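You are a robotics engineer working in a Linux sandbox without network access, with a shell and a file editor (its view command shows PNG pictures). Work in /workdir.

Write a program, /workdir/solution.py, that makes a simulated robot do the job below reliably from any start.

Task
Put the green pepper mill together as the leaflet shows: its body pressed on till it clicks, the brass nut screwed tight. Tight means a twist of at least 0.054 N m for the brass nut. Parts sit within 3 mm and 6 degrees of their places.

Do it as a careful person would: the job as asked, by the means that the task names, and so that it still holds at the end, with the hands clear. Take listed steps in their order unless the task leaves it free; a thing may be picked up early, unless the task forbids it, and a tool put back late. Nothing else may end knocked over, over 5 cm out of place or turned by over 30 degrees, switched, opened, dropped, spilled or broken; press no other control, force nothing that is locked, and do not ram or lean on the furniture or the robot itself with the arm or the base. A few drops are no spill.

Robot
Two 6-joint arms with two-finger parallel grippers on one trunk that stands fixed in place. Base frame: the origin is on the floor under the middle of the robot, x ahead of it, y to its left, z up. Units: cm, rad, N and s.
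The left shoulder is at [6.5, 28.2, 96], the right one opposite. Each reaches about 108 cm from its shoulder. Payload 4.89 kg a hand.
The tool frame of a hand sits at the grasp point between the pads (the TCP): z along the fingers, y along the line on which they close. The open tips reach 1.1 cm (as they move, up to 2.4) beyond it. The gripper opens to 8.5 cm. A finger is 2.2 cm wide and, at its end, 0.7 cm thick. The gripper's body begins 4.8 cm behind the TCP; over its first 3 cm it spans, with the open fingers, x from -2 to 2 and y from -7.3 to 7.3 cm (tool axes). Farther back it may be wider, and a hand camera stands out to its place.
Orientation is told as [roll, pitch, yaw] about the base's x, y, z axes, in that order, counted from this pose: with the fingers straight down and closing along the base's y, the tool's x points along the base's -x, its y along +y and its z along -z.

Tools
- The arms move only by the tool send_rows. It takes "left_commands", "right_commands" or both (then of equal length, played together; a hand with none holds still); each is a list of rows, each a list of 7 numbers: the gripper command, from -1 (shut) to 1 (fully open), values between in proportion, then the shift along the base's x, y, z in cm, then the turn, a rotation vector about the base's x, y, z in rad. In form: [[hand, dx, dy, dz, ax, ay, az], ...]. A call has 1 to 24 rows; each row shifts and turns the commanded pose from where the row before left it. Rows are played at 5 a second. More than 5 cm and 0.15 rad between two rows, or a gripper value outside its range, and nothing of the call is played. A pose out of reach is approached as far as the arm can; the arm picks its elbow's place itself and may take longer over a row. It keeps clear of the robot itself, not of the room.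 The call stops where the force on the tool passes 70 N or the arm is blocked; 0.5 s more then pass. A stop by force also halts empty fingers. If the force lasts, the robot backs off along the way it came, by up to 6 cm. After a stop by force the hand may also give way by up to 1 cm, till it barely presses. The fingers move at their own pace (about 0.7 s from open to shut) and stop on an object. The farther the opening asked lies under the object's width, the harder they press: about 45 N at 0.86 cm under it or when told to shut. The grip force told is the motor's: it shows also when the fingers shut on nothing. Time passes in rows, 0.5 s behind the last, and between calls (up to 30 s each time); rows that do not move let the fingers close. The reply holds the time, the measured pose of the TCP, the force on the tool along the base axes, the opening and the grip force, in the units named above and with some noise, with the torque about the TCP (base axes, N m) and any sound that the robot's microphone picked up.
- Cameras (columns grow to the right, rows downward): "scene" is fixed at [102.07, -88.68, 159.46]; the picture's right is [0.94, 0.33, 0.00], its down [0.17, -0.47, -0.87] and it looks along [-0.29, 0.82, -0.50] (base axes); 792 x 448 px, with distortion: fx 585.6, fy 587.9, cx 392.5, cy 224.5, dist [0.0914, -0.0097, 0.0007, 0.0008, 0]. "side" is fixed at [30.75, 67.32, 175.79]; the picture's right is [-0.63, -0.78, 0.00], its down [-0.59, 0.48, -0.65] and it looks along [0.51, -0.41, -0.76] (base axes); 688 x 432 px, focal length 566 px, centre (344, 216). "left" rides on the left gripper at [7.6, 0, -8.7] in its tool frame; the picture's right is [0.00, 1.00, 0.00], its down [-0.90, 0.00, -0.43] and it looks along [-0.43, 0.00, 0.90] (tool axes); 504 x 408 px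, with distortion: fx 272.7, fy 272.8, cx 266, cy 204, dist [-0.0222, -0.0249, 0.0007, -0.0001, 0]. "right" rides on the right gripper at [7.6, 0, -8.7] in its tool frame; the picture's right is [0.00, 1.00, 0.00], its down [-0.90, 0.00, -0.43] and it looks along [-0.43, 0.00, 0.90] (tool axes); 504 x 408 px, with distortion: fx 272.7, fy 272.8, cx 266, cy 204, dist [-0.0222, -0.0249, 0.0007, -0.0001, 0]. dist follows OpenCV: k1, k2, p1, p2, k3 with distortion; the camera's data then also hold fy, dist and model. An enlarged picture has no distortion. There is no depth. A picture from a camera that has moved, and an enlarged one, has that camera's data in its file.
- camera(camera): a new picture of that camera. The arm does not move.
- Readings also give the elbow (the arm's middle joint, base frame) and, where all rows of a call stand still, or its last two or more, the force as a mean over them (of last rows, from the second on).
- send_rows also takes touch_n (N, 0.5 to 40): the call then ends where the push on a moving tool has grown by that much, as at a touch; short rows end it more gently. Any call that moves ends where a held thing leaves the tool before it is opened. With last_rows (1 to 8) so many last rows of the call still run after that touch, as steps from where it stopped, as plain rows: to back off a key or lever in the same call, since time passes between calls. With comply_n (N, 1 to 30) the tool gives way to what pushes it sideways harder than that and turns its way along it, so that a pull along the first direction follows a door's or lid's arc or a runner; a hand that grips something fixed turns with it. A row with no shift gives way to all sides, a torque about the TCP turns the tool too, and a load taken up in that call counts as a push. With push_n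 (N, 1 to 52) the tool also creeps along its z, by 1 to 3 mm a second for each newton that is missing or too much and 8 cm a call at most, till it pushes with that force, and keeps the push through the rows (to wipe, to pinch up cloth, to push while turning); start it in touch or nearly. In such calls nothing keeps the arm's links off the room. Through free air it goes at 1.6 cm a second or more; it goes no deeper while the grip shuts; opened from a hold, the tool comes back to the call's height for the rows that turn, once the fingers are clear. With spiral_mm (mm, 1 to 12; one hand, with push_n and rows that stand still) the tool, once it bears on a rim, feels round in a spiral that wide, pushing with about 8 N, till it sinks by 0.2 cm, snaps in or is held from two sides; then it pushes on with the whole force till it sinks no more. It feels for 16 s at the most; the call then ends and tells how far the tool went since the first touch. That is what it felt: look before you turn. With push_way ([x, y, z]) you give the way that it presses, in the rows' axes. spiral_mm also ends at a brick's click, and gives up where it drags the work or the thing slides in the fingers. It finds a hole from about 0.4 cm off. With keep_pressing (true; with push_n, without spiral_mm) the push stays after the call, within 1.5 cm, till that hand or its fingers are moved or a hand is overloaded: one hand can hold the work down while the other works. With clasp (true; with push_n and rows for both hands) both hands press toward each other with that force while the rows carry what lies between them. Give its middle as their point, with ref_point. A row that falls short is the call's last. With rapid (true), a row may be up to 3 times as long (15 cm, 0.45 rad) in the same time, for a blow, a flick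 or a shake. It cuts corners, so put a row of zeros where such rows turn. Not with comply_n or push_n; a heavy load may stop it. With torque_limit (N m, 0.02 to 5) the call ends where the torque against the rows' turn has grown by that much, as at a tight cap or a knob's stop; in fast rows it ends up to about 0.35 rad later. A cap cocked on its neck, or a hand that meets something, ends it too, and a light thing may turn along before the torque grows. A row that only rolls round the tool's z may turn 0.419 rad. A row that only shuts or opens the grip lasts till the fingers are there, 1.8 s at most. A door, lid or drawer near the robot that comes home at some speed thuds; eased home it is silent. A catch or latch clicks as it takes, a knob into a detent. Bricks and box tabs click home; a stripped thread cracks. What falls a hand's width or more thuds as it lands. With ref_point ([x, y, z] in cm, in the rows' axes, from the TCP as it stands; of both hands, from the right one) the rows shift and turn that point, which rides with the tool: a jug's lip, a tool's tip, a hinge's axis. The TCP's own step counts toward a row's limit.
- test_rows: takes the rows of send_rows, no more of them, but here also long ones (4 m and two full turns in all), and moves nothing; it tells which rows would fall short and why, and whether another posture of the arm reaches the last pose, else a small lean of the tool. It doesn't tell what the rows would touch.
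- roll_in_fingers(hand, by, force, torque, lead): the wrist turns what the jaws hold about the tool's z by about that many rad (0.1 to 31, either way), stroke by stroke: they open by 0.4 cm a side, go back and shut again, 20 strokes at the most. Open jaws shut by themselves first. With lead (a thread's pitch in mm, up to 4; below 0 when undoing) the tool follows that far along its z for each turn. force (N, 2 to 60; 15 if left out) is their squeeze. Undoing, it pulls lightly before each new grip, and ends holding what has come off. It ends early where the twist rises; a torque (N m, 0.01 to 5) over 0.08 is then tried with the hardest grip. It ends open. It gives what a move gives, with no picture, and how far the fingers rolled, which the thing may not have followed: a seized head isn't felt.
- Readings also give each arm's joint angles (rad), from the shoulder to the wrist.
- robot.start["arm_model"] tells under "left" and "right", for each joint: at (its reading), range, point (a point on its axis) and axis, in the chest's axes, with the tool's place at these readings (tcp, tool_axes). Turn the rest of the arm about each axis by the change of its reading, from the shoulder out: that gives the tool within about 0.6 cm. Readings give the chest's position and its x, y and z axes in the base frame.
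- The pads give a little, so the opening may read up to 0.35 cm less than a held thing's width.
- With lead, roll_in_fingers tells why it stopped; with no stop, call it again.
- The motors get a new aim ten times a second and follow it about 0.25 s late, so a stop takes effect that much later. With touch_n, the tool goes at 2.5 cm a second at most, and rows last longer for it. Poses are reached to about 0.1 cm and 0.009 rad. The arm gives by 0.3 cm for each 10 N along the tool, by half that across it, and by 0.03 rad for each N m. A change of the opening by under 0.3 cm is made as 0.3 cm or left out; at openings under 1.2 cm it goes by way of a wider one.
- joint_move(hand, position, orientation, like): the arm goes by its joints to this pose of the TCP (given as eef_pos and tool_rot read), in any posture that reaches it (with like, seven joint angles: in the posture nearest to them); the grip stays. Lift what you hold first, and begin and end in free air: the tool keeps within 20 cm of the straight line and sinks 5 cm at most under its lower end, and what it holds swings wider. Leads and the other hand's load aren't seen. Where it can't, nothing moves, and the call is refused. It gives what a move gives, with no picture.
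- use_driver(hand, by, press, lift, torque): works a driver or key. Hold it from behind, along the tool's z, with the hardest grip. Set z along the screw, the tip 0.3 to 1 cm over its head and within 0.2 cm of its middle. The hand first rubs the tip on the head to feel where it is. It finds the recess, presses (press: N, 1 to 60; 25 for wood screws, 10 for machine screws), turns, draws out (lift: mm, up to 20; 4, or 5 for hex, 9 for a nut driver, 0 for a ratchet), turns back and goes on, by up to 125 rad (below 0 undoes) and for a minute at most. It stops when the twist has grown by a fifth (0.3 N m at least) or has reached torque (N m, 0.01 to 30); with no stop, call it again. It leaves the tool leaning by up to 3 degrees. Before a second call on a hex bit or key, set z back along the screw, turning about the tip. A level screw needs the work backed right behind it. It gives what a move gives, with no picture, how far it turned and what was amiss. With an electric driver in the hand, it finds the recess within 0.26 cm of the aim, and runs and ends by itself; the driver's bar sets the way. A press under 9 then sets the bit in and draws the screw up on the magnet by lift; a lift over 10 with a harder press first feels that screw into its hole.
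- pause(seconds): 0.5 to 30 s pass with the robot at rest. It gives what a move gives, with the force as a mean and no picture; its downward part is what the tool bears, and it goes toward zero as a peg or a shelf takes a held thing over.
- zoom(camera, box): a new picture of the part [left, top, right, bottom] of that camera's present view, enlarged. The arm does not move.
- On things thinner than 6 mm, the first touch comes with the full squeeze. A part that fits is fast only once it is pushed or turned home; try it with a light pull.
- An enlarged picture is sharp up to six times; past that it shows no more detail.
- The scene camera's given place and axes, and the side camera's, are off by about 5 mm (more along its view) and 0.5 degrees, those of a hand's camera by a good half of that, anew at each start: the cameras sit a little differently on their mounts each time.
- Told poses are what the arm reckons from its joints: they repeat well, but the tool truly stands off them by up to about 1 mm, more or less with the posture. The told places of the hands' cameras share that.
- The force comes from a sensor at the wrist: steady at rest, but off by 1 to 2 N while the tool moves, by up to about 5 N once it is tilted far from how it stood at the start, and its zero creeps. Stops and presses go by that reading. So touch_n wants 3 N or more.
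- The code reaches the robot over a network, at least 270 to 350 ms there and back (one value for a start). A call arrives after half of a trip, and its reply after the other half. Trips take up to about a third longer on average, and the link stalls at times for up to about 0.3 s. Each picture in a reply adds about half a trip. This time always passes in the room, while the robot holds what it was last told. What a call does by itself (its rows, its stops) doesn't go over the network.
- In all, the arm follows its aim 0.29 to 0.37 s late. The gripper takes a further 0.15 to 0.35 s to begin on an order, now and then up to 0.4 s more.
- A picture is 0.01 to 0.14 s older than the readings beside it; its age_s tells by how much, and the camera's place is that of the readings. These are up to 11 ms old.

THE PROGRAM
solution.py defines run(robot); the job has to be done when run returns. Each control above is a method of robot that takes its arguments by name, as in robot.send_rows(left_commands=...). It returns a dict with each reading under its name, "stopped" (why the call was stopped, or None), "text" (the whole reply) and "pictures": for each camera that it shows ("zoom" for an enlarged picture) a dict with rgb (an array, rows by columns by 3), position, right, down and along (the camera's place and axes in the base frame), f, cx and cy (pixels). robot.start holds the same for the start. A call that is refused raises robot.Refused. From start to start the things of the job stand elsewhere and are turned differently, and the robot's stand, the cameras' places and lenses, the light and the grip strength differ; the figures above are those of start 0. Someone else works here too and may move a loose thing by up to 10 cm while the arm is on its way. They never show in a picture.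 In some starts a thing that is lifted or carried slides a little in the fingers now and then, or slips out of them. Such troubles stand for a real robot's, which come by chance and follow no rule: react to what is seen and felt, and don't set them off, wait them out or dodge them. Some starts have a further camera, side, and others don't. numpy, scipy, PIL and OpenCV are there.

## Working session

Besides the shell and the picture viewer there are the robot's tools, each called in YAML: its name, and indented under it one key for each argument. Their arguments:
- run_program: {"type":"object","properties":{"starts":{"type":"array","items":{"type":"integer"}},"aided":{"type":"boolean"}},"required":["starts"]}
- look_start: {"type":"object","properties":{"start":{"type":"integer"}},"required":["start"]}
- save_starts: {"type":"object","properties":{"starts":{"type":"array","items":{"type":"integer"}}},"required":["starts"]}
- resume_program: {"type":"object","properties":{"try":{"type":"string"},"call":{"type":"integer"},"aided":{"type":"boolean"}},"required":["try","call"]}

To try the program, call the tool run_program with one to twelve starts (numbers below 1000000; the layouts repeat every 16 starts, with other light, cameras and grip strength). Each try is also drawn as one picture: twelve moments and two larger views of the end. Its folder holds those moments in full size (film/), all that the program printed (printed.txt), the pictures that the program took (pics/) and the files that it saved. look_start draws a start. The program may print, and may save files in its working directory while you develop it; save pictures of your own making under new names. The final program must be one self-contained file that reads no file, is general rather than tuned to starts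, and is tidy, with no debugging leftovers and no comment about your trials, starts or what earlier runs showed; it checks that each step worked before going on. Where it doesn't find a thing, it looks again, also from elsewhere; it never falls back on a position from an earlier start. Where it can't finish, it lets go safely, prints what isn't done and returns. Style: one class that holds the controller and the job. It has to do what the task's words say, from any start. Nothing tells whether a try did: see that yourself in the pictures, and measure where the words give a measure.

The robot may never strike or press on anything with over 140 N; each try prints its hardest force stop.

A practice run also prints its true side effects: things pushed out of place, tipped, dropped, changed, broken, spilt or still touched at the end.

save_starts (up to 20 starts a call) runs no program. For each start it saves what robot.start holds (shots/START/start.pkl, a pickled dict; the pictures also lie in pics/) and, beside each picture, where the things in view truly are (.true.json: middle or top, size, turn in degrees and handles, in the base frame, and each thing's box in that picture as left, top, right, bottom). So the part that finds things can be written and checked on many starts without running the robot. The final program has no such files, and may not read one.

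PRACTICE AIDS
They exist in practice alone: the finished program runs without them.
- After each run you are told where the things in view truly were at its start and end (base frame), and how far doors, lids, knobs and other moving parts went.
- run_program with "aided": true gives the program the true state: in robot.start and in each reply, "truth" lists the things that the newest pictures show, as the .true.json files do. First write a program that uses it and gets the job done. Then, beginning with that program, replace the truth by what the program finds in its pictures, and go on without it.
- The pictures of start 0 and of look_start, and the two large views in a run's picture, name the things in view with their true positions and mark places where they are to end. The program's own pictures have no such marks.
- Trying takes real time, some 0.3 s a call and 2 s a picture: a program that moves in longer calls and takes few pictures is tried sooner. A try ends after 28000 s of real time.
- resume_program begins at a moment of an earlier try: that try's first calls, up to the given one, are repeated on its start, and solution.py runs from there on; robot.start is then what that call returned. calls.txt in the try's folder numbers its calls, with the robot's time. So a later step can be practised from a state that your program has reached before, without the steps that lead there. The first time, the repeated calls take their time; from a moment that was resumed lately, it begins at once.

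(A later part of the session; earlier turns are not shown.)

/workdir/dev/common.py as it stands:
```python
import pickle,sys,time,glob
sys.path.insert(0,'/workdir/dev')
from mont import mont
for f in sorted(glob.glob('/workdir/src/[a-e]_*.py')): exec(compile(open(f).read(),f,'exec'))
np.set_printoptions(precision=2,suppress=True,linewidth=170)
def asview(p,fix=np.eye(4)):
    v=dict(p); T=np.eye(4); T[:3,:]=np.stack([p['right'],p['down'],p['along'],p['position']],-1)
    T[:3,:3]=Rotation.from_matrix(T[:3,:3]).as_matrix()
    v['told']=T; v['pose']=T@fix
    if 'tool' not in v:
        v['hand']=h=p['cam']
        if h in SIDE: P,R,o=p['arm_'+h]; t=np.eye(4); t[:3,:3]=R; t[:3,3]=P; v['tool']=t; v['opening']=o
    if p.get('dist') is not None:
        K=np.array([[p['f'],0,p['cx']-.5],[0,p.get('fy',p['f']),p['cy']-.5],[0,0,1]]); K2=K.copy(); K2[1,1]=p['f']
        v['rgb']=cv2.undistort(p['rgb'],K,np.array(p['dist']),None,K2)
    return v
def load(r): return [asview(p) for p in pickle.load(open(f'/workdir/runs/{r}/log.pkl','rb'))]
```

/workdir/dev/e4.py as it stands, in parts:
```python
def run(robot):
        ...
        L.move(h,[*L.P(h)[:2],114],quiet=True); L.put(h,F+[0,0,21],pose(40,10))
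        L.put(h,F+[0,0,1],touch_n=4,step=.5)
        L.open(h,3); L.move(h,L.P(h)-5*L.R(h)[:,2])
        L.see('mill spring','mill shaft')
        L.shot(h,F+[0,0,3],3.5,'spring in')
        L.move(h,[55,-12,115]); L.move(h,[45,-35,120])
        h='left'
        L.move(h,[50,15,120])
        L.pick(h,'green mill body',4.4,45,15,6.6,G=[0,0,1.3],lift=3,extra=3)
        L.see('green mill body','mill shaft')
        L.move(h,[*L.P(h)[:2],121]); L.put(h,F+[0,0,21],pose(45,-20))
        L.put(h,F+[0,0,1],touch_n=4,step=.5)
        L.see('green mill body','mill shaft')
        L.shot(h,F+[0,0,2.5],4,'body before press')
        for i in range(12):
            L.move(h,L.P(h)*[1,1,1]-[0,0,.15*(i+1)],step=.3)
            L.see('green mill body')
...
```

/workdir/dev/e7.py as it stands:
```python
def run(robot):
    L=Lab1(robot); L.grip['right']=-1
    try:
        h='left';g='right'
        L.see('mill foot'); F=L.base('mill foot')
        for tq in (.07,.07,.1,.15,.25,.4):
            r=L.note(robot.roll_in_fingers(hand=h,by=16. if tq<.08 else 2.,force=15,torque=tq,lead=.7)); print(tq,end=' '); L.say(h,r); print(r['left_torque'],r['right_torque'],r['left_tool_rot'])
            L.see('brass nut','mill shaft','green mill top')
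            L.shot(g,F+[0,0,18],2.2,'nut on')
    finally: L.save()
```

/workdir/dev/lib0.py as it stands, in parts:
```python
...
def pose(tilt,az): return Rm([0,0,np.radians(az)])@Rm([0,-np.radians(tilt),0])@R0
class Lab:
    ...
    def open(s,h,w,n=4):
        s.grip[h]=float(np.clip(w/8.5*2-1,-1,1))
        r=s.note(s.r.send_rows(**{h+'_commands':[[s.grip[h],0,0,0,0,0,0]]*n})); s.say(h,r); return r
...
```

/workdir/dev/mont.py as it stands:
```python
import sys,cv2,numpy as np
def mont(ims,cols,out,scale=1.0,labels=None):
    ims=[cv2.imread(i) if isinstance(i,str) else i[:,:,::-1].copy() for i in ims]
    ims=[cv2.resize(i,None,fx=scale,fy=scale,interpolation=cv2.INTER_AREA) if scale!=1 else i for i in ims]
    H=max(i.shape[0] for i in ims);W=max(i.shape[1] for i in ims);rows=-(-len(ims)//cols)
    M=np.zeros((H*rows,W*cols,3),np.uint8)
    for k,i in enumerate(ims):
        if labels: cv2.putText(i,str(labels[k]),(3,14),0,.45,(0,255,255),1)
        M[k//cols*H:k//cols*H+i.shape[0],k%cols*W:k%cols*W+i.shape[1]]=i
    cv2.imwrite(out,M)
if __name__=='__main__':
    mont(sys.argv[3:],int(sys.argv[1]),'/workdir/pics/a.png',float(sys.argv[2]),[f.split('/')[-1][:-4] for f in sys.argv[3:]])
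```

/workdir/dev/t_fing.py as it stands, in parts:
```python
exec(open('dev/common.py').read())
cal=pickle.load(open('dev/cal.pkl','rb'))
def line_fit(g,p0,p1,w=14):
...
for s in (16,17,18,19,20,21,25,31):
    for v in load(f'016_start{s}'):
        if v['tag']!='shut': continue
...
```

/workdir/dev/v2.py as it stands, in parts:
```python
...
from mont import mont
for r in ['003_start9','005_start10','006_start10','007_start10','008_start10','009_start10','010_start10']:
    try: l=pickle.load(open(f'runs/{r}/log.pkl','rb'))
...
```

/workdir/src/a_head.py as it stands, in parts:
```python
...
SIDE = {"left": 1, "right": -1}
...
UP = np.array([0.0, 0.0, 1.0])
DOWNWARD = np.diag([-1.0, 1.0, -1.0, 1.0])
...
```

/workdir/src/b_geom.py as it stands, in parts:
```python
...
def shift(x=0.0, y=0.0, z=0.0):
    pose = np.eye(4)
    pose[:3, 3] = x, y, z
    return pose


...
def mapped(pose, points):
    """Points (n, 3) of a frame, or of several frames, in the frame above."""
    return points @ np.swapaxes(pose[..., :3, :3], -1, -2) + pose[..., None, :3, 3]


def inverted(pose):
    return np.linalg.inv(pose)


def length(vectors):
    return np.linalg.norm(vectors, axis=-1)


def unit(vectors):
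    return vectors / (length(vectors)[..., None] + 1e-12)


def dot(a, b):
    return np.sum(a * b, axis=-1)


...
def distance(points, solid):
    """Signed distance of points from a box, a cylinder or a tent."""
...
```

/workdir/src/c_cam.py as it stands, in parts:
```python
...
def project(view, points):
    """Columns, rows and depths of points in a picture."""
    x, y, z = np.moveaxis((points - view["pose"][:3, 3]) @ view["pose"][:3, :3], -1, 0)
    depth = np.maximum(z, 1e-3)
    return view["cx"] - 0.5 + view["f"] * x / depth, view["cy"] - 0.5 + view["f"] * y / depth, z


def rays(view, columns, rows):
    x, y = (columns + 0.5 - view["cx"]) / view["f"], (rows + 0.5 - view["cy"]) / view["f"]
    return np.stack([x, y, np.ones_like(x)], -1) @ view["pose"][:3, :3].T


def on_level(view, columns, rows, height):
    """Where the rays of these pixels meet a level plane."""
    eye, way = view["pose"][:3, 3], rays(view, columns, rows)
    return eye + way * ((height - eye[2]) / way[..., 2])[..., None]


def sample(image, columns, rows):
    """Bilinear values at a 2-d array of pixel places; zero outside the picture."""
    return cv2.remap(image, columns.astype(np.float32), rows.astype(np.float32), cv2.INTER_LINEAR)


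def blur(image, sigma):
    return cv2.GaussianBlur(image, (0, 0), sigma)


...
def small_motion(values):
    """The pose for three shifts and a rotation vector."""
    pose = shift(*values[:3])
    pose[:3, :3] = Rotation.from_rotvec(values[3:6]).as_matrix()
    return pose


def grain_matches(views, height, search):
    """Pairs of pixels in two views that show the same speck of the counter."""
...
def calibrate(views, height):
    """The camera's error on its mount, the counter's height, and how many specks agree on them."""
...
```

View /workdir/pics/a.png

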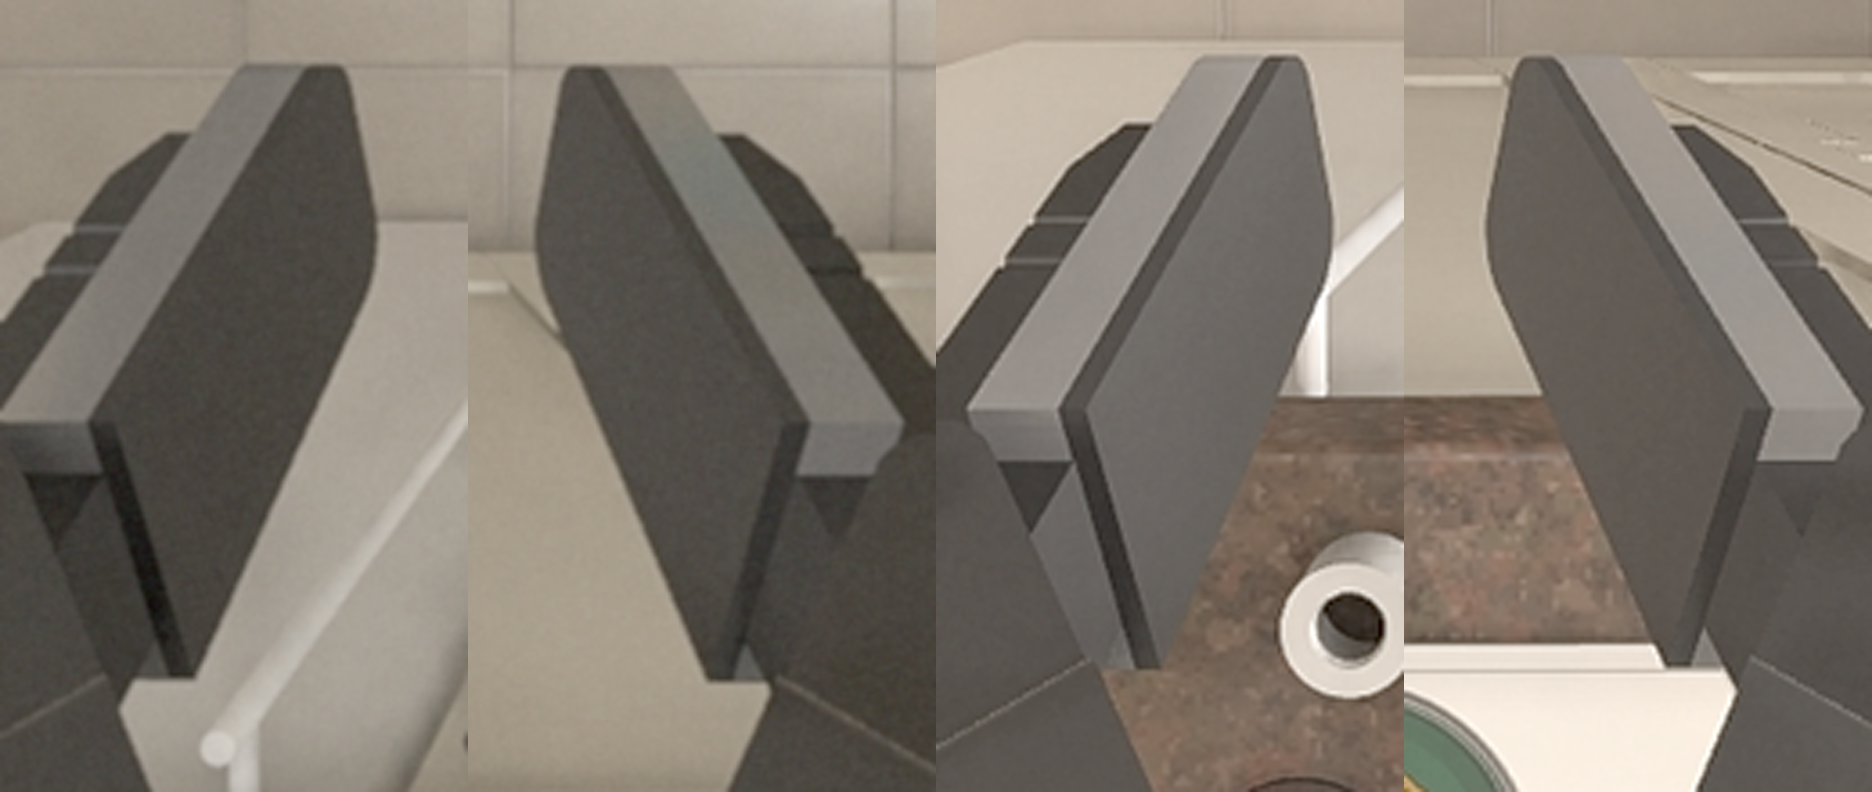

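```bash
cd /workdir && cat > src/d_fit.py <<'E'

# ------------------------------------------------- fitting shapes to pictures

@functools.lru_cache(None)
def section(stack):
    """Filled half-section of stacked parts, 50 cells to the cm, a little shrunk."""
    image = np.zeros((1100, 200), np.uint8)
    for name, height in stack:
        outline = (np.array(PROFILE[name])[:, :2] + [0, height + 1]) * 50
        cv2.fillPoly(image, [np.round(outline).astype(np.int32)], 1)
    return cv2.erode(image, np.ones((5, 5))) > 0


def profile_edges(profile, eye):
    """Points and tangents of the rims and outlines that a turned shape shows to an eye."""
    corners = np.array(profile)
    start, run = corners[:, :2], np.roll(corners[:, :2], -1, 0) - corners[:, :2]
    normals = unit(run[:, ::-1] * [1, -1])
    away, bearing = np.hypot(eye[0], eye[1]), np.arctan2(eye[1], eye[0])
    points, tangents = [], []
    for k, (radius, height) in enumerate(start):
        angle = bearing + np.linspace(0, 2 * np.pi, int(12 + 22 * radius), endpoint=False)
        before, after = (n[0] * (away * np.cos(angle - bearing) - radius) + n[1] * (eye[2] - height) > 0
                         for n in normals[[k - 1, k]])
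        angle = angle[(before | after if corners[k, 2] else before != after) & (radius > 0)]
        points.append(np.stack([radius * np.cos(angle), radius * np.sin(angle), height + 0 * angle], -1))
        tangents.append(np.stack([-np.sin(angle), np.cos(angle), 0 * angle], -1))
        count = int(round(length(run[k]) / 0.22))
        if normals[k, 0] > 0.05 and count:
            radius, height = (start[k] + run[k] * (np.arange(count)[:, None] + 0.5) / count).T
            cosine = (radius[0] - normals[k, 1] * (eye[2] - height[0]) / normals[k, 0]) / max(away, 1e-6)
            for angle in bearing + np.arccos(cosine) * np.array([-1, 1]) if abs(cosine) < 1 else ():
                points.append(np.stack([radius * np.cos(angle), radius * np.sin(angle), height], -1))
                tangents.append(np.tile(unit(np.append(run[k, 0] * np.array([np.cos(angle), np.sin(angle)]),
                                                       run[k, 1])), (count, 1)))
    return np.concatenate(points), np.concatenate(tangents)


def sight_lines(points, eye, reach):
    steps = np.linspace(0.06, 1, 48) ** 2 * reach + 0.05
    return points[:, None] + unit(eye - points)[:, None] * steps[:, None]


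def turned_shape(*stack):
    """The edge model of parts, given as (name, height), that stand on one axis."""
    def edges(eye):
        pieces = [profile_edges(PROFILE[name], eye - height * UP) for name, height in stack]
        points = np.concatenate([piece[0] + height * UP for piece, (_, height) in zip(pieces, stack)])
        tangents = np.concatenate([piece[1] for piece in pieces])
        path, filled = sight_lines(points, eye, 9.0), section(stack)
        row = np.clip(np.round((path[..., 2] + 1) * 50), 0, filled.shape[0] - 1).astype(int)
        column = np.clip(np.round(length(path[..., :2]) * 50), 0, filled.shape[1] - 1).astype(int)
        seen = ~filled[row, column].any(1)
        return points[seen], tangents[seen]
    return edges


def wire_shape(lines):
    """The edge model of straight lines, each given by its two ends."""
    points, tangents = [], []
    for start, end in np.array(lines, float):
        count = max(4, int(length(end - start) / 0.15))
        points.append(start + (end - start) * (np.arange(count)[:, None] + 0.5) / count)
        tangents.append(np.tile(unit(end - start), (count, 1)))
    return lambda eye: (np.concatenate(points), np.concatenate(tangents))


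def tones(view):
    """Brightness and two colour differences, on a logarithmic scale."""
    red, green, blue = np.moveaxis(np.log(view["rgb"].astype(np.float32) + 14), -1, 0)
    return np.stack([(red + green + blue) / 3, 2.0 * (red - green), 1.3 * (green - blue)], -1)


def edge_peaks(view, points, tangents, reach):
    """For each model point the way across its edge, and offsets and strengths of picture edges that way."""
    if "slopes" not in view:
        smooth = blur(view.get("tones", tones(view)), 1.3)
        view["slopes"] = np.gradient(smooth, axis=1), np.gradient(smooth, axis=0)
    across = unit(np.cross(points - view["pose"][:3, 3], tangents))
    pixel = np.median(project(view, points)[2]) / view["f"]
    offsets = np.linspace(-reach, reach, 2 * int(np.clip(reach / pixel, 8, 160)) + 1)
    columns, rows, _ = project(view, points[:, None] + across[:, None] * offsets[:, None])
    way = unit(np.stack([columns[:, -1] - columns[:, 0], rows[:, -1] - rows[:, 0]]).T).T[:, :, None, None]
    right, down = (sample(slope, columns, rows) for slope in view["slopes"])
    contrast = length(right * way[0] + down * way[1]) - 0.8 * length(down * way[0] - right * way[1])
    before, here, after = contrast[:, :-2], contrast[:, 1:-1], contrast[:, 2:]
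    peaks = np.where((here > before) & (here >= after) & (here > 0), here, 0)
    places = offsets[1:-1] + (offsets[1] - offsets[0]) * 0.5 * (after - before) / np.maximum(2 * here - before - after, 1e-9)
    best = np.argsort(-peaks, 1)[:, :8]
    peaks, places = np.take_along_axis(peaks, best, 1), np.take_along_axis(places, best, 1)
    return across, np.where(peaks > 0, places, 9.0), peaks ** 2 / (peaks ** 2 + 0.022 ** 2)


def shown_edges(shape, pose, view, hiders):
    """The model's points and tangents that a picture can show."""
    eye = view["pose"][:3, 3]
    points, tangents = shape(mapped(inverted(pose), eye[None])[0])
    points, tangents = mapped(pose, points), tangents @ pose[:3, :3].T
    columns, rows, depth = project(view, points)
    height, width = view["rgb"].shape[:2]
    shown = (columns > 3) & (columns < width - 4) & (rows > 3) & (rows < height - 4) & (depth > 2)
    path = sight_lines(points, eye, 0.8 * np.median(length(points - eye)))
    for solid in [*hiders, *view.get("hiders", ())]:
        shown &= distance(path, solid).min(1) > 0
    return points[shown], tangents[shown]


def fit(shape, pose, views, spread, pivot=None, hiders=()):
    """Move a shape onto the edges in pictures.

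    spread tells how far it is expected to shift along and to turn about the axes of pivot.
    Gives the pose and the share of the shape's edges that the pictures bear out.
    """
    pivot = pose if pivot is None else pivot
    spread, found, support = np.array(spread, float), np.zeros(6), 0.0
    random = np.random.default_rng(0)

    def placed(values):
        return pivot @ small_motion(values * spread) @ inverted(pivot) @ pose

    for starts, width in ((240, 2.5), (24, 0.6), (1, 0.0)):
        gains, places, strengths = [], [], []
        for view in views:
            points, tangents = shown_edges(shape, placed(found), view, hiders)
            if len(points) < 12:
                continue
            across, arms = unit(np.cross(points - view["pose"][:3, 3], tangents)), points - pivot[:3, 3]
            gain = np.hstack([across @ pivot[:3, :3], np.cross(arms, across) @ pivot[:3, :3]]) * spread
            _, place, strength = edge_peaks(view, points, tangents, 0.15 + width * length(gain).max())
            gains.append(gain), places.append(place + (gain @ found)[:, None]), strengths.append(strength)
        if not gains:
            return pose, 0.0
        gain, place, strength = (np.concatenate(rows) for rows in (gains, places, strengths))
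        if starts > 1:
            some = random.permutation(len(gain))[:160]
            gain, place, strength = gain[some], place[some], strength[some]
        guesses = found + 0.5 * width * random.normal(size=(starts, 6)) * (np.arange(starts) > 0)[:, None]
        for tolerance in np.geomspace(0.04 + 0.05 * width, 0.03, 8):
            for keep in (False, True):
                misses = place - (guesses @ gain.T)[..., None]
                weights = strength * np.exp(-0.5 * (misses / tolerance) ** 2)
                shares = weights.max(-1).mean(-1)
                if keep:
                    order = np.argsort(0.5 * dot(guesses, guesses) - 60 * shares)[:max(1, 2 * len(guesses) // 3)]
                    guesses, support = guesses[order], float(shares[order[0]])
                    continue
                weights *= 60 / len(gain) / tolerance ** 2 / np.maximum(weights.sum(-1, keepdims=True), 1)
                normal = np.einsum("hn,ni,nj->hij", weights.sum(-1), gain, gain, optimize=True) + np.eye(6)
                guesses = np.linalg.solve(normal, (dot(weights, place) @ gain)[..., None])[..., 0]
        found = guesses[0]
    return placed(found), support
E
cat > src/a_shapes.py <<'E'
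PROFILE = {}
E
cat >> dev/common.py <<'E'
def overlay(v,shape,pose,hiders=(),scale=1,gamma=.75,col=(255,0,0)):
    im=(255*(v['rgb']/255.)**gamma).astype(np.uint8)
    if scale!=1: im=cv2.resize(im,None,fx=scale,fy=scale,interpolation=cv2.INTER_CUBIC)
    P,_=shown_edges(shape,pose,v,hiders); c,r,_=project(v,P)
    for a,b in zip(c,r): cv2.circle(im,(int(((a+.5)*scale-.5)*16),int(((b+.5)*scale-.5)*16)),20,col,-1,cv2.LINE_AA,4)
    return im
E
cat > dev/t_fing3.py <<'E'
exec(open('dev/common.py').read())
V=[v for s in range(16) for v in load(f'{"014" if s<8 else "015"}_start{s}') if v['tag']=='open']
# corners read off one picture, put on their known planes
for v in V[:1]:
    def hit(px,py,axis,val):
        Ti=inverted(v['tool']); e=mapped(Ti,v['pose'][None,:3,3])[0]; d=Ti[:3,:3]@rays(v,np.array(px),np.array(py)); return e+d*(val-e[axis])/d[axis]
    for n,(a,b) in dict(farbase=(193,678),farend=(372,285),nearbase=(113,422),neartip=(318,66)).items(): print(n,hit(a/3.6-.5,120+b/3.6-.5,1,-4.26))
    for n,(a,b) in dict(farbase=(708,680),farend=(545,295),nearbase=(786,422),neartip=(592,68)).items(): print(n,hit(374+(a-468)/3.6-.5,120+b/3.6-.5,1,4.26))
E
python3 dev/t_fing3.py
```

```text
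farbase [-0.95 -4.26 -2.65]
farend [-0.99 -4.26  0.7 ]
nearbase [ 1.15 -4.26 -2.67]
neartip [ 1.23 -4.26  0.52]
farbase [-1.39  4.26 -2.36]
farend [-1.35  4.26  0.98]
nearbase [ 0.85  4.26 -2.39]
neartip [0.95 4.26 0.91]
```

```bash
cd /workdir && cat > dev/t_fing3.py <<'E'
exec(open('dev/common.py').read())
V=[v for s in range(16) for v in load(f'{"014" if s<8 else "015"}_start{s}') if v['tag']=='open']
def lines(p):
    hw,ym,yo,z0,zt,xt,zb=p; L=[]
    for s in (-1,1):
        L+=[[(-hw,s*4.26,z0),(-hw,s*4.26,0.5)],[(hw,s*ym,z0),(hw,s*ym,.5)],[(hw,s*yo,z0),(hw,s*yo,.5)],
            [(-hw,s*4.28,z0),(-hw,s*4.42,z0)],[(hw,s*ym,z0),(-hw,s*ym,z0)],[(xt,s*4.33,zt),(xt,s*4.8,zt)]]
    return L
p=np.array([1.1,4.38,4.86,-2.52,.85,1.0,0])
t=time.time()
for it in range(4):
    sh=wire_shape(lines(p)); A=[];b=[];D=[];Q=[]
    for v in V:
        T,q=fit(sh,v['tool'],[v],[.3,.3,.3,.005,.005,.005],pivot=v['pose']); Q.append(q); D.append((inverted(v['tool'])@T)[:3,3])
        P,tg=sh(None); W=mapped(T,P); ac,pl,st=edge_peaks(v,W,tg@T[:3,:3].T,.12)
        k=np.argmax(st*np.exp(-.5*(pl/.06)**2),1); r=pl[np.arange(len(pl)),k]; ok=abs(r)<.1
        J=[]
        for i in range(5):
            e=p.copy(); e[i]+=1e-4; J.append(dot(ac,(mapped(T,wire_shape(lines(e))(None)[0])-W))/1e-4)
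        J=np.array(J).T[ok]; G=ac[ok]; Pj=np.eye(ok.sum())-G@np.linalg.pinv(G)
        A.append(Pj@J); b.append(Pj@r[ok]); v['T']=T
    A=np.concatenate(A); b=np.concatenate(b); d=np.linalg.solve(A.T@A+np.diag([1,1,1,1e3,1]),A.T@b); p[:5]+=d
    print(p.round(3).tolist(),'rms',b.std().round(4),'Q',np.min(Q).round(2),np.mean(Q).round(2),'mean',np.mean(D,0),'sd',np.std(D,0),time.time()-t)
mont([overlay(v,sh,v['T']) for v in V[:32:4]],4,'pics/a.png')
cal=pickle.load(open('dev/cal.pkl','rb')); D=[]
for s in (16,17,18,19,20,21,25,31):
    l=load(f'016_start{s}')
    for h in SIDE:
        o=[]
        for v in l:
            if v['hand']==h and v['tag'].startswith('full'):
                v['pose']=v['told']@cal[s,h,'full'][0]; T,q=fit(sh,v['tool'],[v],[.2,.2,.2,.002,.002,.002],pivot=v['pose']); o.append([*(inverted(v['tool'])@T)[:3,3],q])
        print(s,h,np.median(o,0),np.std(o,0)); D.append(np.median(o,0))
print(np.mean(D,0),np.std(D,0))
E
python3 dev/t_fing3.py
```

```text
[1.093, 4.41, 4.915, -2.52, 0.992, 1.0, 0.0] rms 0.0202 Q 0.77 0.83 mean [ 0.06  0.01 -0.12] sd [0.21 0.16 0.3 ] 1.6385691165924072
[1.092, 4.411, 4.918, -2.52, 1.015, 1.0, 0.0] rms 0.0078 Q 0.9 0.94 mean [ 0.02  0.01 -0.09] sd [0.22 0.16 0.31] 3.0230627059936523
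[1.092, 4.411, 4.918, -2.52, 1.016, 1.0, 0.0] rms 0.0072 Q 0.9 0.94 mean [ 0.01  0.01 -0.1 ] sd [0.22 0.16 0.31] 4.3138954639434814
[1.092, 4.411, 4.918, -2.52, 1.016, 1.0, 0.0] rms 0.0071 Q 0.9 0.94 mean [ 0.01  0.01 -0.1 ] sd [0.22 0.16 0.31] 5.608429193496704
16 left [ 0.06 -0.02 -0.11  0.87] [0.03 0.03 0.   0.05]
16 right [ 0.11 -0.15 -0.14  0.75] [0.1  0.1  0.11 0.03]
17 left [ 0.09  0.01 -0.07  0.78] [0.03 0.03 0.01 0.05]
17 right [-0.07  0.06 -0.09  0.74] [0.03 0.09 0.08 0.04]
18 left [ 0.13  0.05 -0.09  0.87] [0.03 0.05 0.02 0.03]
18 right [-0.   -0.16 -0.13  0.86] [0.13 0.07 0.08 0.03]
19 left [ 0.09  0.03 -0.01  0.82] [0.04 0.02 0.02 0.03]
19 right [-0.03  0.04  0.02  0.82] [0.06 0.15 0.02 0.02]
20 left [ 0.09  0.03 -0.05  0.85] [0.03 0.03 0.02 0.02]
20 right [-0.04  0.1  -0.17  0.85] [0.06 0.12 0.04 0.02]
21 left [ 0.15 -0.   -0.05  0.85] [0.03 0.03 0.04 0.02]
21 right [ 0.04  0.09 -0.08  0.84] [0.07 0.1  0.05 0.03]
25 left [ 0.05 -0.04 -0.19  0.88] [0.03 0.03 0.01 0.04]
25 right [ 0.25  0.05 -0.1   0.86] [0.12 0.07 0.12 0.04]
31 left [ 0.04 -0.03 -0.15  0.83] [0.04 0.04 0.04 0.02]
31 right [ 0.05  0.11 -0.05  0.87] [0.12 0.09 0.08 0.03]
[ 0.06  0.01 -0.09  0.83] [0.08 0.08 0.05 0.04]
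```

View /workdir/pics/a.png

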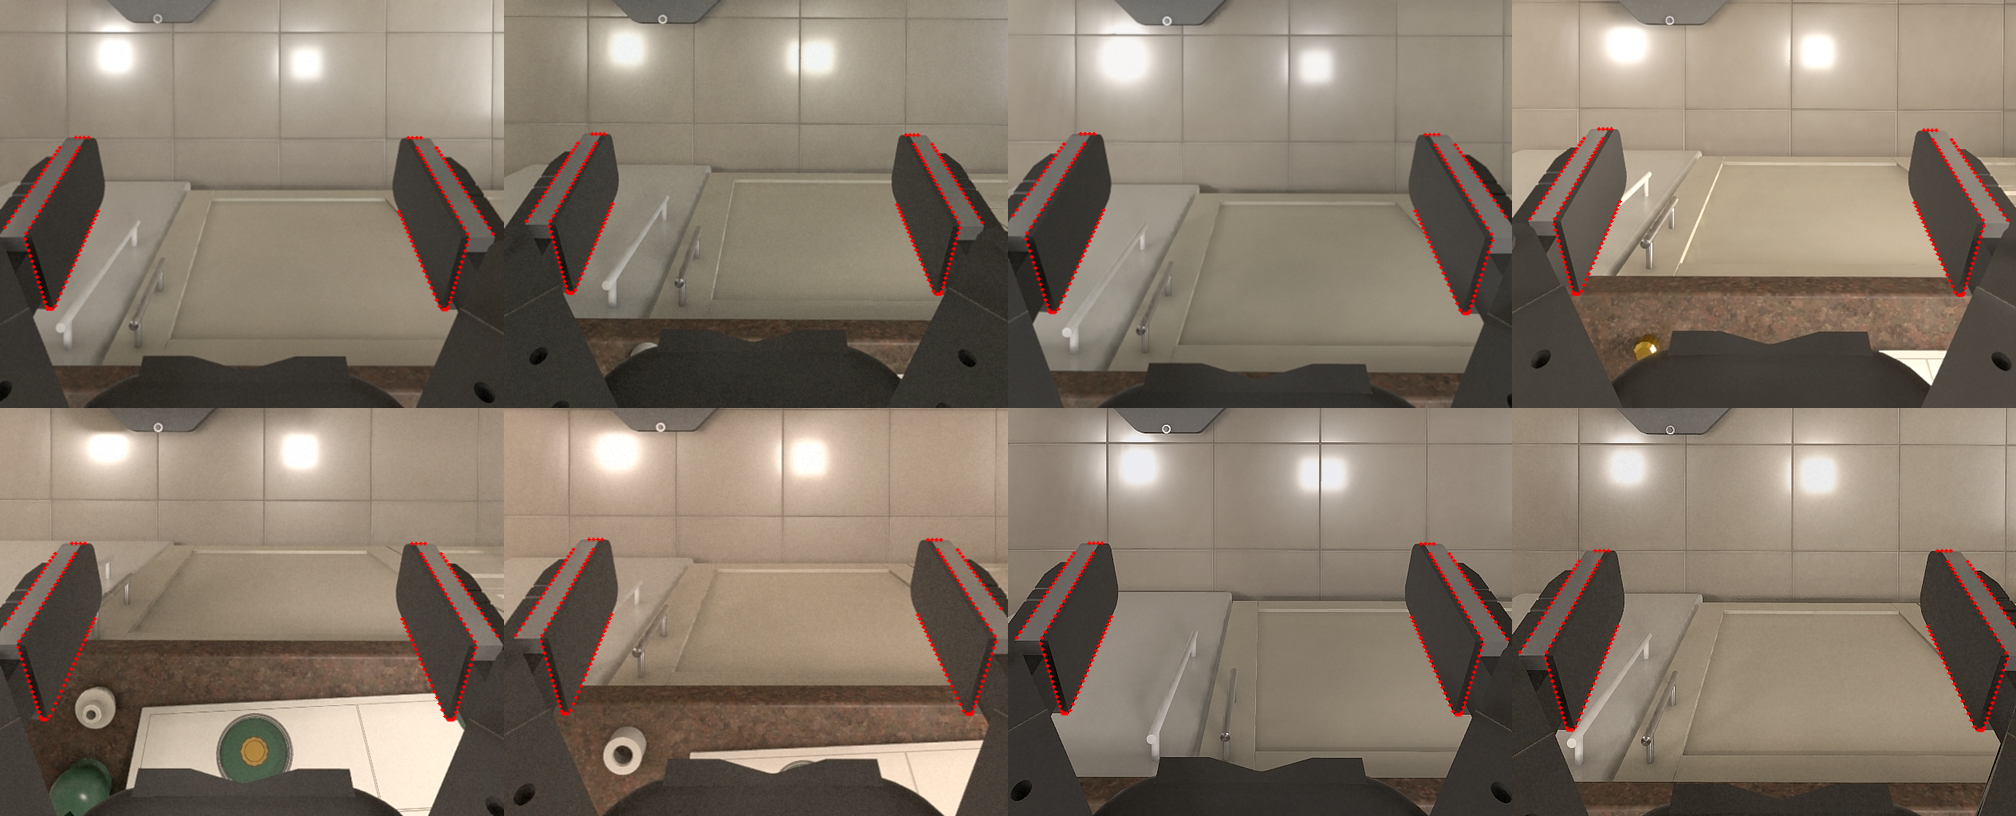

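```bash
cd /workdir && cat >> src/a_shapes.py <<'E'

# Edges of the fully open pads, in the tool frame.
PAD_LINES = [[(x0, s * y0, z0), (x1, s * y1, z1)] for s in (-1, 1) for (x0, y0, z0), (x1, y1, z1) in (
    ((-1.1, 4.26, -2.62), (-1.1, 4.26, 0.4)), ((1.1, 4.41, -2.62), (1.1, 4.41, 0.4)),
    ((1.1, 4.92, -2.62), (1.1, 4.92, 0.4)), ((-1.1, 4.28, -2.62), (-1.1, 4.42, -2.62)),
    ((1.1, 4.41, -2.62), (-1.1, 4.41, -2.62)), ((1.0, 4.33, 0.92), (1.0, 4.8, 0.92)))]
E
cat > dev/t_fing4.py <<'E'
exec(open('dev/common.py').read())
sh=wire_shape(PAD_LINES)
for s in (16,25):
    l=load(f'016_start{s}')
    for h in SIDE:
        for v in l:
            if v['hand']==h and v['tag'].startswith('full'):
                T,q=fit(sh,v['tool'],[v],[.3,.3,.3,.002,.002,.002],pivot=v['pose']); M=inverted(v['tool'])@v['told']
                print(s,h,v['tag'],'mount',M[:3,3],np.degrees(Rotation.from_matrix(M[:3,:3]).as_euler('xyz')),'tcp in cam',(inverted(v['pose'])@T)[:3,3],round(q,2),v['opening'])
E
python3 dev/t_fing4.py
```

```text
16 left full0 mount [ 7.58 -0.03 -8.61] [-25.57  -0.1   89.96] tcp in cam [-0.03  2.98 11.65] 0.87 8.51
16 left full1 mount [ 7.62 -0.03 -8.63] [-25.49   0.01  89.85] tcp in cam [-0.03  2.98 11.66] 0.81 8.51
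16 left full2 mount [ 7.64  0.04 -8.62] [-25.54   0.01  89.95] tcp in cam [-0.04  2.99 11.66] 0.76 8.51
16 left full3 mount [ 7.64 -0.01 -8.64] [-25.4    0.    90.07] tcp in cam [-0.03  2.98 11.65] 0.86 8.51
16 left full4 mount [ 7.64 -0.04 -8.62] [-25.57  -0.02  89.84] tcp in cam [-0.02  2.97 11.65] 0.86 8.51
16 right full0 mount [ 7.65 -0.12 -8.62] [-25.47   0.08  90.  ] tcp in cam [-0.    3.04 11.09] 0.74 8.51
16 right full1 mount [ 7.76 -0.17 -8.69] [-25.3    0.06  90.08] tcp in cam [-0.    3.03 11.09] 0.73 8.51
16 right full2 mount [ 7.75  0.13 -8.71] [-25.48  -0.07  90.06] tcp in cam [-0.01  2.94 11.29] 0.7 8.51
16 right full3 mount [ 7.52 -0.13 -8.67] [-25.47   0.    90.08] tcp in cam [-0.01  3.04 11.09] 0.73 8.51
16 right full4 mount [ 7.63 -0.11 -8.7 ] [-25.59  -0.14  90.08] tcp in cam [-0.    3.03 11.08] 0.76 8.51
25 left full0 mount [ 7.66 -0.   -8.64] [-25.44  -0.15  89.98] tcp in cam [-0.05  3.2  10.81] 0.89 8.53
25 left full1 mount [ 7.61 -0.06 -8.67] [-25.47   0.04  89.93] tcp in cam [-0.05  3.2  10.8 ] 0.84 8.53
25 left full2 mount [ 7.59  0.01 -8.63] [-25.54  -0.05  89.9 ] tcp in cam [-0.05  3.2  10.8 ] 0.78 8.53
25 left full3 mount [ 7.64  0.02 -8.63] [-25.54  -0.05  89.94] tcp in cam [-0.05  3.2  10.8 ] 0.85 8.53
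25 left full4 mount [ 7.65 -0.04 -8.63] [-25.55   0.1   89.91] tcp in cam [-0.05  3.2  10.8 ] 0.87 8.53
25 right full0 mount [ 7.83 -0.01 -8.7 ] [-25.48   0.06  89.94] tcp in cam [ 0.03  3.06 11.5 ] 0.84 8.53
25 right full1 mount [ 7.75  0.1  -8.73] [-25.46   0.06  89.96] tcp in cam [ 0.04  3.06 11.5 ] 0.86 8.53
25 right full2 mount [ 7.52  0.14 -8.67] [-25.53   0.1   90.13] tcp in cam [ 0.03  3.05 11.5 ] 0.78 8.53
25 right full3 mount [ 7.85 -0.06 -8.71] [-25.44  -0.02  89.99] tcp in cam [ 0.04  3.06 11.5 ] 0.85 8.53
25 right full4 mount [ 7.82  0.06 -8.78] [-25.58  -0.02  90.09] tcp in cam [ 0.03  3.05 11.49] 0.84 8.53
```

```bash
cd /workdir && cat > dev/t_mount.py <<'E'
exec(open('dev/common.py').read())
np.set_printoptions(precision=3)
for s in range(0,16,2):
    st=pickle.load(open(f'shots/{s}/start.pkl','rb'))
    o=[]
    for h in SIDE:
        T=shift(*st[h+'_eef_pos']); T[:3,:3]=Rotation.from_euler('xyz',st[h+'_tool_rot']).as_matrix(); T=T@DOWNWARD
        v=asview(dict(st['pictures'][h],tool=T)); M=inverted(T)@v['told']
        o+=[M[:3,3]-[7.6,0,-8.7],np.degrees(Rotation.from_matrix(M[:3,:3]).as_euler('xyz'))-[-25.5,0,90]]
    print(s,*o)
l=load('016_start25')
for v in l:
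    if v['hand']=='right': print(v['tag'],v['tool'][:3,3],v['told'][:3,3],v['told'][:3,3]-mapped(v['tool'],np.array([[7.6,0,-8.7]]))[0])
l=load('008_start10')
for v in l:
    if v['hand']!='side': print(v['hand'],v['tag'],v['tool'][:3,3],v['told'][:3,3]-mapped(v['tool'],np.array([[7.6,0,-8.7]]))[0])
E
python3 dev/t_mount.py; head -30 runs/016_start25/calls.txt | cut -c1-150
```

```text
0 [ 0.01  -0.005  0.04 ] [-0.073 -0.03   0.049] [ 0.19 -0.04  0.02] [-0.089  0.006  0.056]
2 [ 0.05 -0.06  0.09] [-0.017  0.039  0.025] [0.21 0.04 0.01] [ 0.009  0.081 -0.016]
4 [0.04  0.015 0.05 ] [ 0.006  0.045 -0.01 ] [-0.09 -0.07  0.01] [-0.043  0.028 -0.006]
6 [ 0.   -0.02  0.08] [ 0.065 -0.053  0.043] [ 0.14 -0.18  0.01] [ 0.101 -0.015 -0.014]
8 [0.057 0.04  0.085] [-0.026 -0.054 -0.023] [-0.13  0.03  0.02] [ 0.032 -0.005 -0.062]
10 [-0.02   0.038  0.05 ] [-0.043  0.005  0.016] [-0.078 -0.128  0.005] [ 0.008 -0.042 -0.075]
12 [-0.007 -0.02   0.055] [ 0.    -0.051 -0.028] [ 0.07 -0.15  0.02] [-0.05  -0.058 -0.017]
14 [ 0.01 -0.03  0.09] [ 0.083 -0.001  0.01 ] [ 0.06  -0.155  0.04 ] [ 0.014 -0.001 -0.039]
native [ 56.02  -8.11 121.55] [ 47.48  -8.05 129.55] [-0.229 -0.008 -0.023]
full0 [ 56.02  -8.11 121.55] [ 47.48  -8.05 129.55] [-0.229 -0.008 -0.023]
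half0 [ 56.02  -8.11 121.55] [ 47.48  -8.05 129.55] [-0.229 -0.008 -0.023]
full1 [ 65.99 -13.84 121.52] [ 58.99 -20.62 127.95] [-0.179 -0.033 -0.005]
half1 [ 65.99 -13.84 121.52] [ 58.99 -20.62 127.95] [-0.179 -0.033 -0.005]
full2 [ 62.    -8.01 121.53] [ 64.45 -13.37 131.38] [-0.16   0.009 -0.04 ]
half2 [ 62.    -8.01 121.53] [ 64.45 -13.38 131.38] [-0.16  -0.001 -0.04 ]
full3 [ 59.99   1.97 121.53] [ 52.43   8.26 127.91] [-0.222  0.109 -0.055]
half3 [ 59.99   1.97 121.53] [ 52.42   8.26 127.91] [-0.232  0.109 -0.055]
full4 [ 69.98  -7.99 121.44] [ 58.95  -7.93 125.52] [-0.234  0.056 -0.03 ]
half4 [ 69.98  -7.99 121.44] [ 58.95  -7.92 125.52] [-0.234  0.066 -0.03 ]
mill shaft [ 69.98  -7.99 121.44] [ 58.95  -7.91 125.52] [-0.234  0.076 -0.03 ]
mill spring [ 69.98  -7.99 121.44] [ 58.95  -7.91 125.52] [-0.234  0.076 -0.03 ]
shaft rack [ 69.98  -7.99 121.44] [ 58.95  -7.91 125.52] [-0.234  0.076 -0.03 ]
oven glove [ 69.98  -7.99 121.44] [ 58.95  -7.91 125.52] [-0.234  0.076 -0.03 ]
shut [ 36.   -29.9  122.05] [ 28.18 -29.84 130.73] [-0.203  0.027 -0.005]
left shaft guide pre [ 64.02   3.93 100.19] [-0.006  0.007 -0.083]
left shaft guide at [64.09  3.89 94.1 ] [-0.006  0.017 -0.033]
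left guide above [ 68.74  -8.58 115.15] [ 0.013  0.063 -0.107]
left guide above [ 68.74  -8.58 115.15] [ 0.013  0.073 -0.107]
left guide in [ 68.87  -8.93 114.8 ] [-0.046  0.055 -0.046]
left guide in [ 68.87  -8.93 114.8 ] [-0.046  0.055 -0.046]
left green mill top pre [71.92 13.92 98.85] [ 0.001  0.007 -0.09 ]
left green mill top at [71.95 13.93 92.83] [-0.009 -0.013 -0.04 ]
left top above [ 69.05  -9.08 112.85] [ 0.034  0.071 -0.05 ]
left top above [ 69.05  -9.08 112.85] [ 0.034  0.071 -0.05 ]
left top down [ 68.98  -9.05 108.46] [ 0.015  0.036 -0.03 ]
left top down [ 68.98  -9.05 108.46] [ 0.015  0.036 -0.03 ]
left top on [ 69.    -8.95 114.4 ] [-0.026  0.052 -0.061]
left top on [ 69.    -8.95 114.4 ] [-0.026  0.052 -0.061]
1 1.8 s send_rows
2 4.1 s send_rows
3 7.7 s send_rows
4 8.0 s camera
5 8.5 s zoom
6 8.9 s zoom
7 12.3 s send_rows
8 12.6 s zoom
9 13.1 s zoom
10 16.4 s send_rows
11 16.7 s zoom
12 17.2 s zoom
13 22.6 s send_rows
14 22.9 s zoom
15 23.4 s zoom
16 25.7 s send_rows
17 26.0 s zoom
18 26.5 s zoom
19 26.9 s zoom
20 27.4 s zoom
21 27.8 s zoom
22 28.3 s zoom
23 31.6 s send_rows
24 33.7 s send_rows
25 34.0 s zoom
26 36.9 s send_rows
27 37.2 s camera
28 37.7 s zoom
29 38.2 s zoom
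30 40.7 s send_rows
```

```bash
cd /workdir && cat > dev/t_cal2.py <<'E'
exec(open('dev/common.py').read())
sh=wire_shape(PAD_LINES)
MT=np.array([7.6,0,-8.65])
MR=Rotation.from_euler('xyz',[-25.5,0,90],degrees=True).as_matrix()
R={}
for s in (16,17,18,19,20,21,25,31):
    l=load(f'016_start{s}')
    for h in SIDE:
        o=[]
        for mode in 'ab':
            vs=[dict(v) for v in l if v['hand']==h and v['tag'].startswith('full')]
            for v in vs:
                if mode=='b':
                    v['told']=v['told'].copy(); v['told'][:3,3]=v['tool'][:3,3]+v['told'][:3,:3]@MR.T@MT
                M=np.eye(4); M[:3,:3]=MR; M[:3,3]=MT; v['tool']=v['told']@inverted(M); v['pose']=v['told']
            D,z,n=calibrate(vs,90.3)
            for v in vs: v['pose']=v['told']@D
            ms=grain_matches(vs,z,.5)
            g=np.concatenate([length((on_level(vs[a],*p,z)-on_level(vs[b],*q,z))) for a,b,p,q in ms])
            v=vs[0]; T,q=fit(sh,v['tool'],[v],[.2,.2,.2,.001,.001,.001],pivot=v['pose'])
            e=(inverted(v['tool'])@T)[:3,3]
            o+=[mode,np.median(g).round(3),round(z,2),e,np.degrees(Rotation.from_matrix(D[:3,:3]).as_rotvec())]; R.setdefault((h,mode),[]).append([np.median(g),z,*e])
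        print(s,h,*o)
np.set_printoptions(precision=3)
for k,v in R.items(): print(k,np.mean(v,0),np.std(v,0))
E
python3 dev/t_cal2.py
```

```text
16 left a 0.026 90.03 [ 0.02 -0.01 -0.03] [-0.21  0.03 -0.16] b 0.034 89.98 [ 0.1  -0.   -0.03] [-0.23  0.03 -0.14]
16 right a 0.082 89.95 [ 0.04 -0.02 -0.07] [-0.12  0.08 -0.09] b 0.098 90.08 [-0.05  0.01 -0.12] [ 0.01  0.06 -0.09]
17 left a 0.049 89.95 [ 0.05 -0.    0.02] [-0.04  0.1  -0.62] b 0.04 90.15 [ 0.03 -0.03 -0.11] [-0.03  0.15 -0.71]
17 right a 0.072 90.03 [-0.02  0.02 -0.01] [0.19 0.47 0.3 ] b 0.075 90.17 [-0.02  0.02 -0.08] [0.18 0.46 0.32]
18 left a 0.029 89.83 [ 0.09 -0.   -0.03] [-0.02  0.06  0.15] b 0.057 90.07 [ 0.01  0.01 -0.03] [0.05 0.01 0.13]
18 right a 0.056 90.09 [ 0.05 -0.01 -0.08] [-0.42 -0.28  0.09] b 0.058 90.11 [ 0.04  0.02 -0.07] [-0.39 -0.33  0.11]
19 left a 0.054 89.83 [ 0.06 -0.01  0.09] [ 0.08 -0.07  0.02] b 0.047 89.87 [ 0.05 -0.   -0.03] [ 0.13 -0.08  0.07]
19 right a 0.058 90.0 [-0.07 -0.02  0.08] [ 0.01  0.17 -0.03] b 0.063 90.2 [ 0.04 -0.03 -0.05] [-0.03  0.13  0.09]
20 left a 0.052 89.96 [0.04 0.02 0.03] [-0.32  0.22 -0.01] b 0.056 89.94 [0.06 0.03 0.11] [-0.32  0.25 -0.08]
20 right a 0.039 90.1 [-0.11  0.02 -0.12] [0.3  0.28 0.4 ] b 0.043 90.11 [ 0.01  0.01 -0.02] [0.36 0.27 0.43]
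21 left a 0.04 89.81 [ 0.06 -0.    0.04] [ 0.05 -0.31  0.15] b 0.032 89.87 [ 0.11 -0.02 -0.05] [ 0.05 -0.35  0.26]
21 right a 0.046 89.94 [ 0.05  0.01 -0.  ] [ 0.02 -0.13  0.16] b 0.04 89.97 [0.06 0.01 0.03] [ 0.04 -0.24  0.23]
25 left a 0.043 90.07 [ 0.01 -0.03 -0.1 ] [-0.19  0.05 -0.24] b 0.035 89.91 [ 0.05  0.   -0.03] [-0.18  0.03 -0.22]
25 right a 0.035 89.87 [0.04 0.01 0.05] [-0.03  0.    0.16] b 0.038 90.12 [ 0.04 -0.02 -0.02] [-0.06 -0.01  0.23]
31 left a 0.045 90.18 [-0.02 -0.02 -0.02] [-0.24  0.08 -0.1 ] b 0.047 90.25 [ 0.04 -0.02 -0.06] [-0.3   0.09 -0.14]
31 right a 0.039 89.92 [-0.    0.01  0.09] [0.31 0.13 0.13] b 0.042 89.81 [-0.   -0.06  0.19] [0.35 0.14 0.14]
('left', 'a') [ 0.042 89.957  0.039 -0.005 -0.001] [0.01  0.124 0.031 0.014 0.054]
('left', 'b') [ 0.044 90.005  0.058 -0.004 -0.029] [0.009 0.129 0.033 0.017 0.058]
('right', 'a') [ 0.053 89.986 -0.004  0.003 -0.009] [0.016 0.076 0.056 0.013 0.075]
('right', 'b') [ 0.057 90.073  0.016 -0.003 -0.017] [0.02  0.119 0.034 0.028 0.089]
```

```bash
cd /workdir
cat > dev/t_prof0.py <<'E'
exec(open('dev/common.py').read())
l=load('003_start9'); print({v['hand'] for v in l})
nat=[v for v in l if v['f']<300]
for h in {v['hand'] for v in l}:
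    D,z,n=calibrate([v for v in nat if v['hand']==h],90); print(h,D[:3,3],z,n)
    for v in l:
        if v['hand']==h: v['pose']=v['told']@D
pickle.dump(l,open('dev/l003.pkl','wb'))
ims=[]
for i,n,H,sc in ((25,'green mill top',5,110),(27,'green mill body',12,60),(21,'mill foot',4,80),(31,'mill shaft',5,110),(30,'mill shaft',19,150)):
    v=l[i]; t=v['truth'][n]; B=np.array([*t['centre'][:2],90.]); e=unit(np.cross(UP,v['pose'][:3,3]-B))
    xs=np.arange(-250,250)/sc*(1 if i not in(30,31) else .6); zs=H-np.arange(0,760)/sc
    if i in(30,31): xs=np.arange(-130,130)/sc
    G=B+e*xs[None,:,None]+UP*zs[:,None,None]; c,r,_=project(v,G); im=(255*(sample(v['rgb'],c,r)/255.)**.7).astype(np.uint8)
    for k in range(-3,20):
        y=int((H-k)*sc); cv2.line(im,(0,y),(12,y),(255,255,0)); cv2.putText(im,str(k),(14,y+4),0,.4,(255,255,0))
    print(n,v['pose'][:3,3]-B); ims.append(im)
cv2.imwrite('pics/a.png',np.hstack(ims)[:,:,::-1])
E
python3 dev/t_prof0.py
```

```text
{'right'}
right [-0.98 -0.14 -0.17] 90.07131812415216 3415
green mill top [-28.21  -1.13  11.76]
green mill body [-37.36  -1.23  14.6 ]
mill foot [-28.13  -1.18  11.61]
mill shaft [-23.24  -1.16  14.68]
mill shaft [-23.24  -1.16  14.68]
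```

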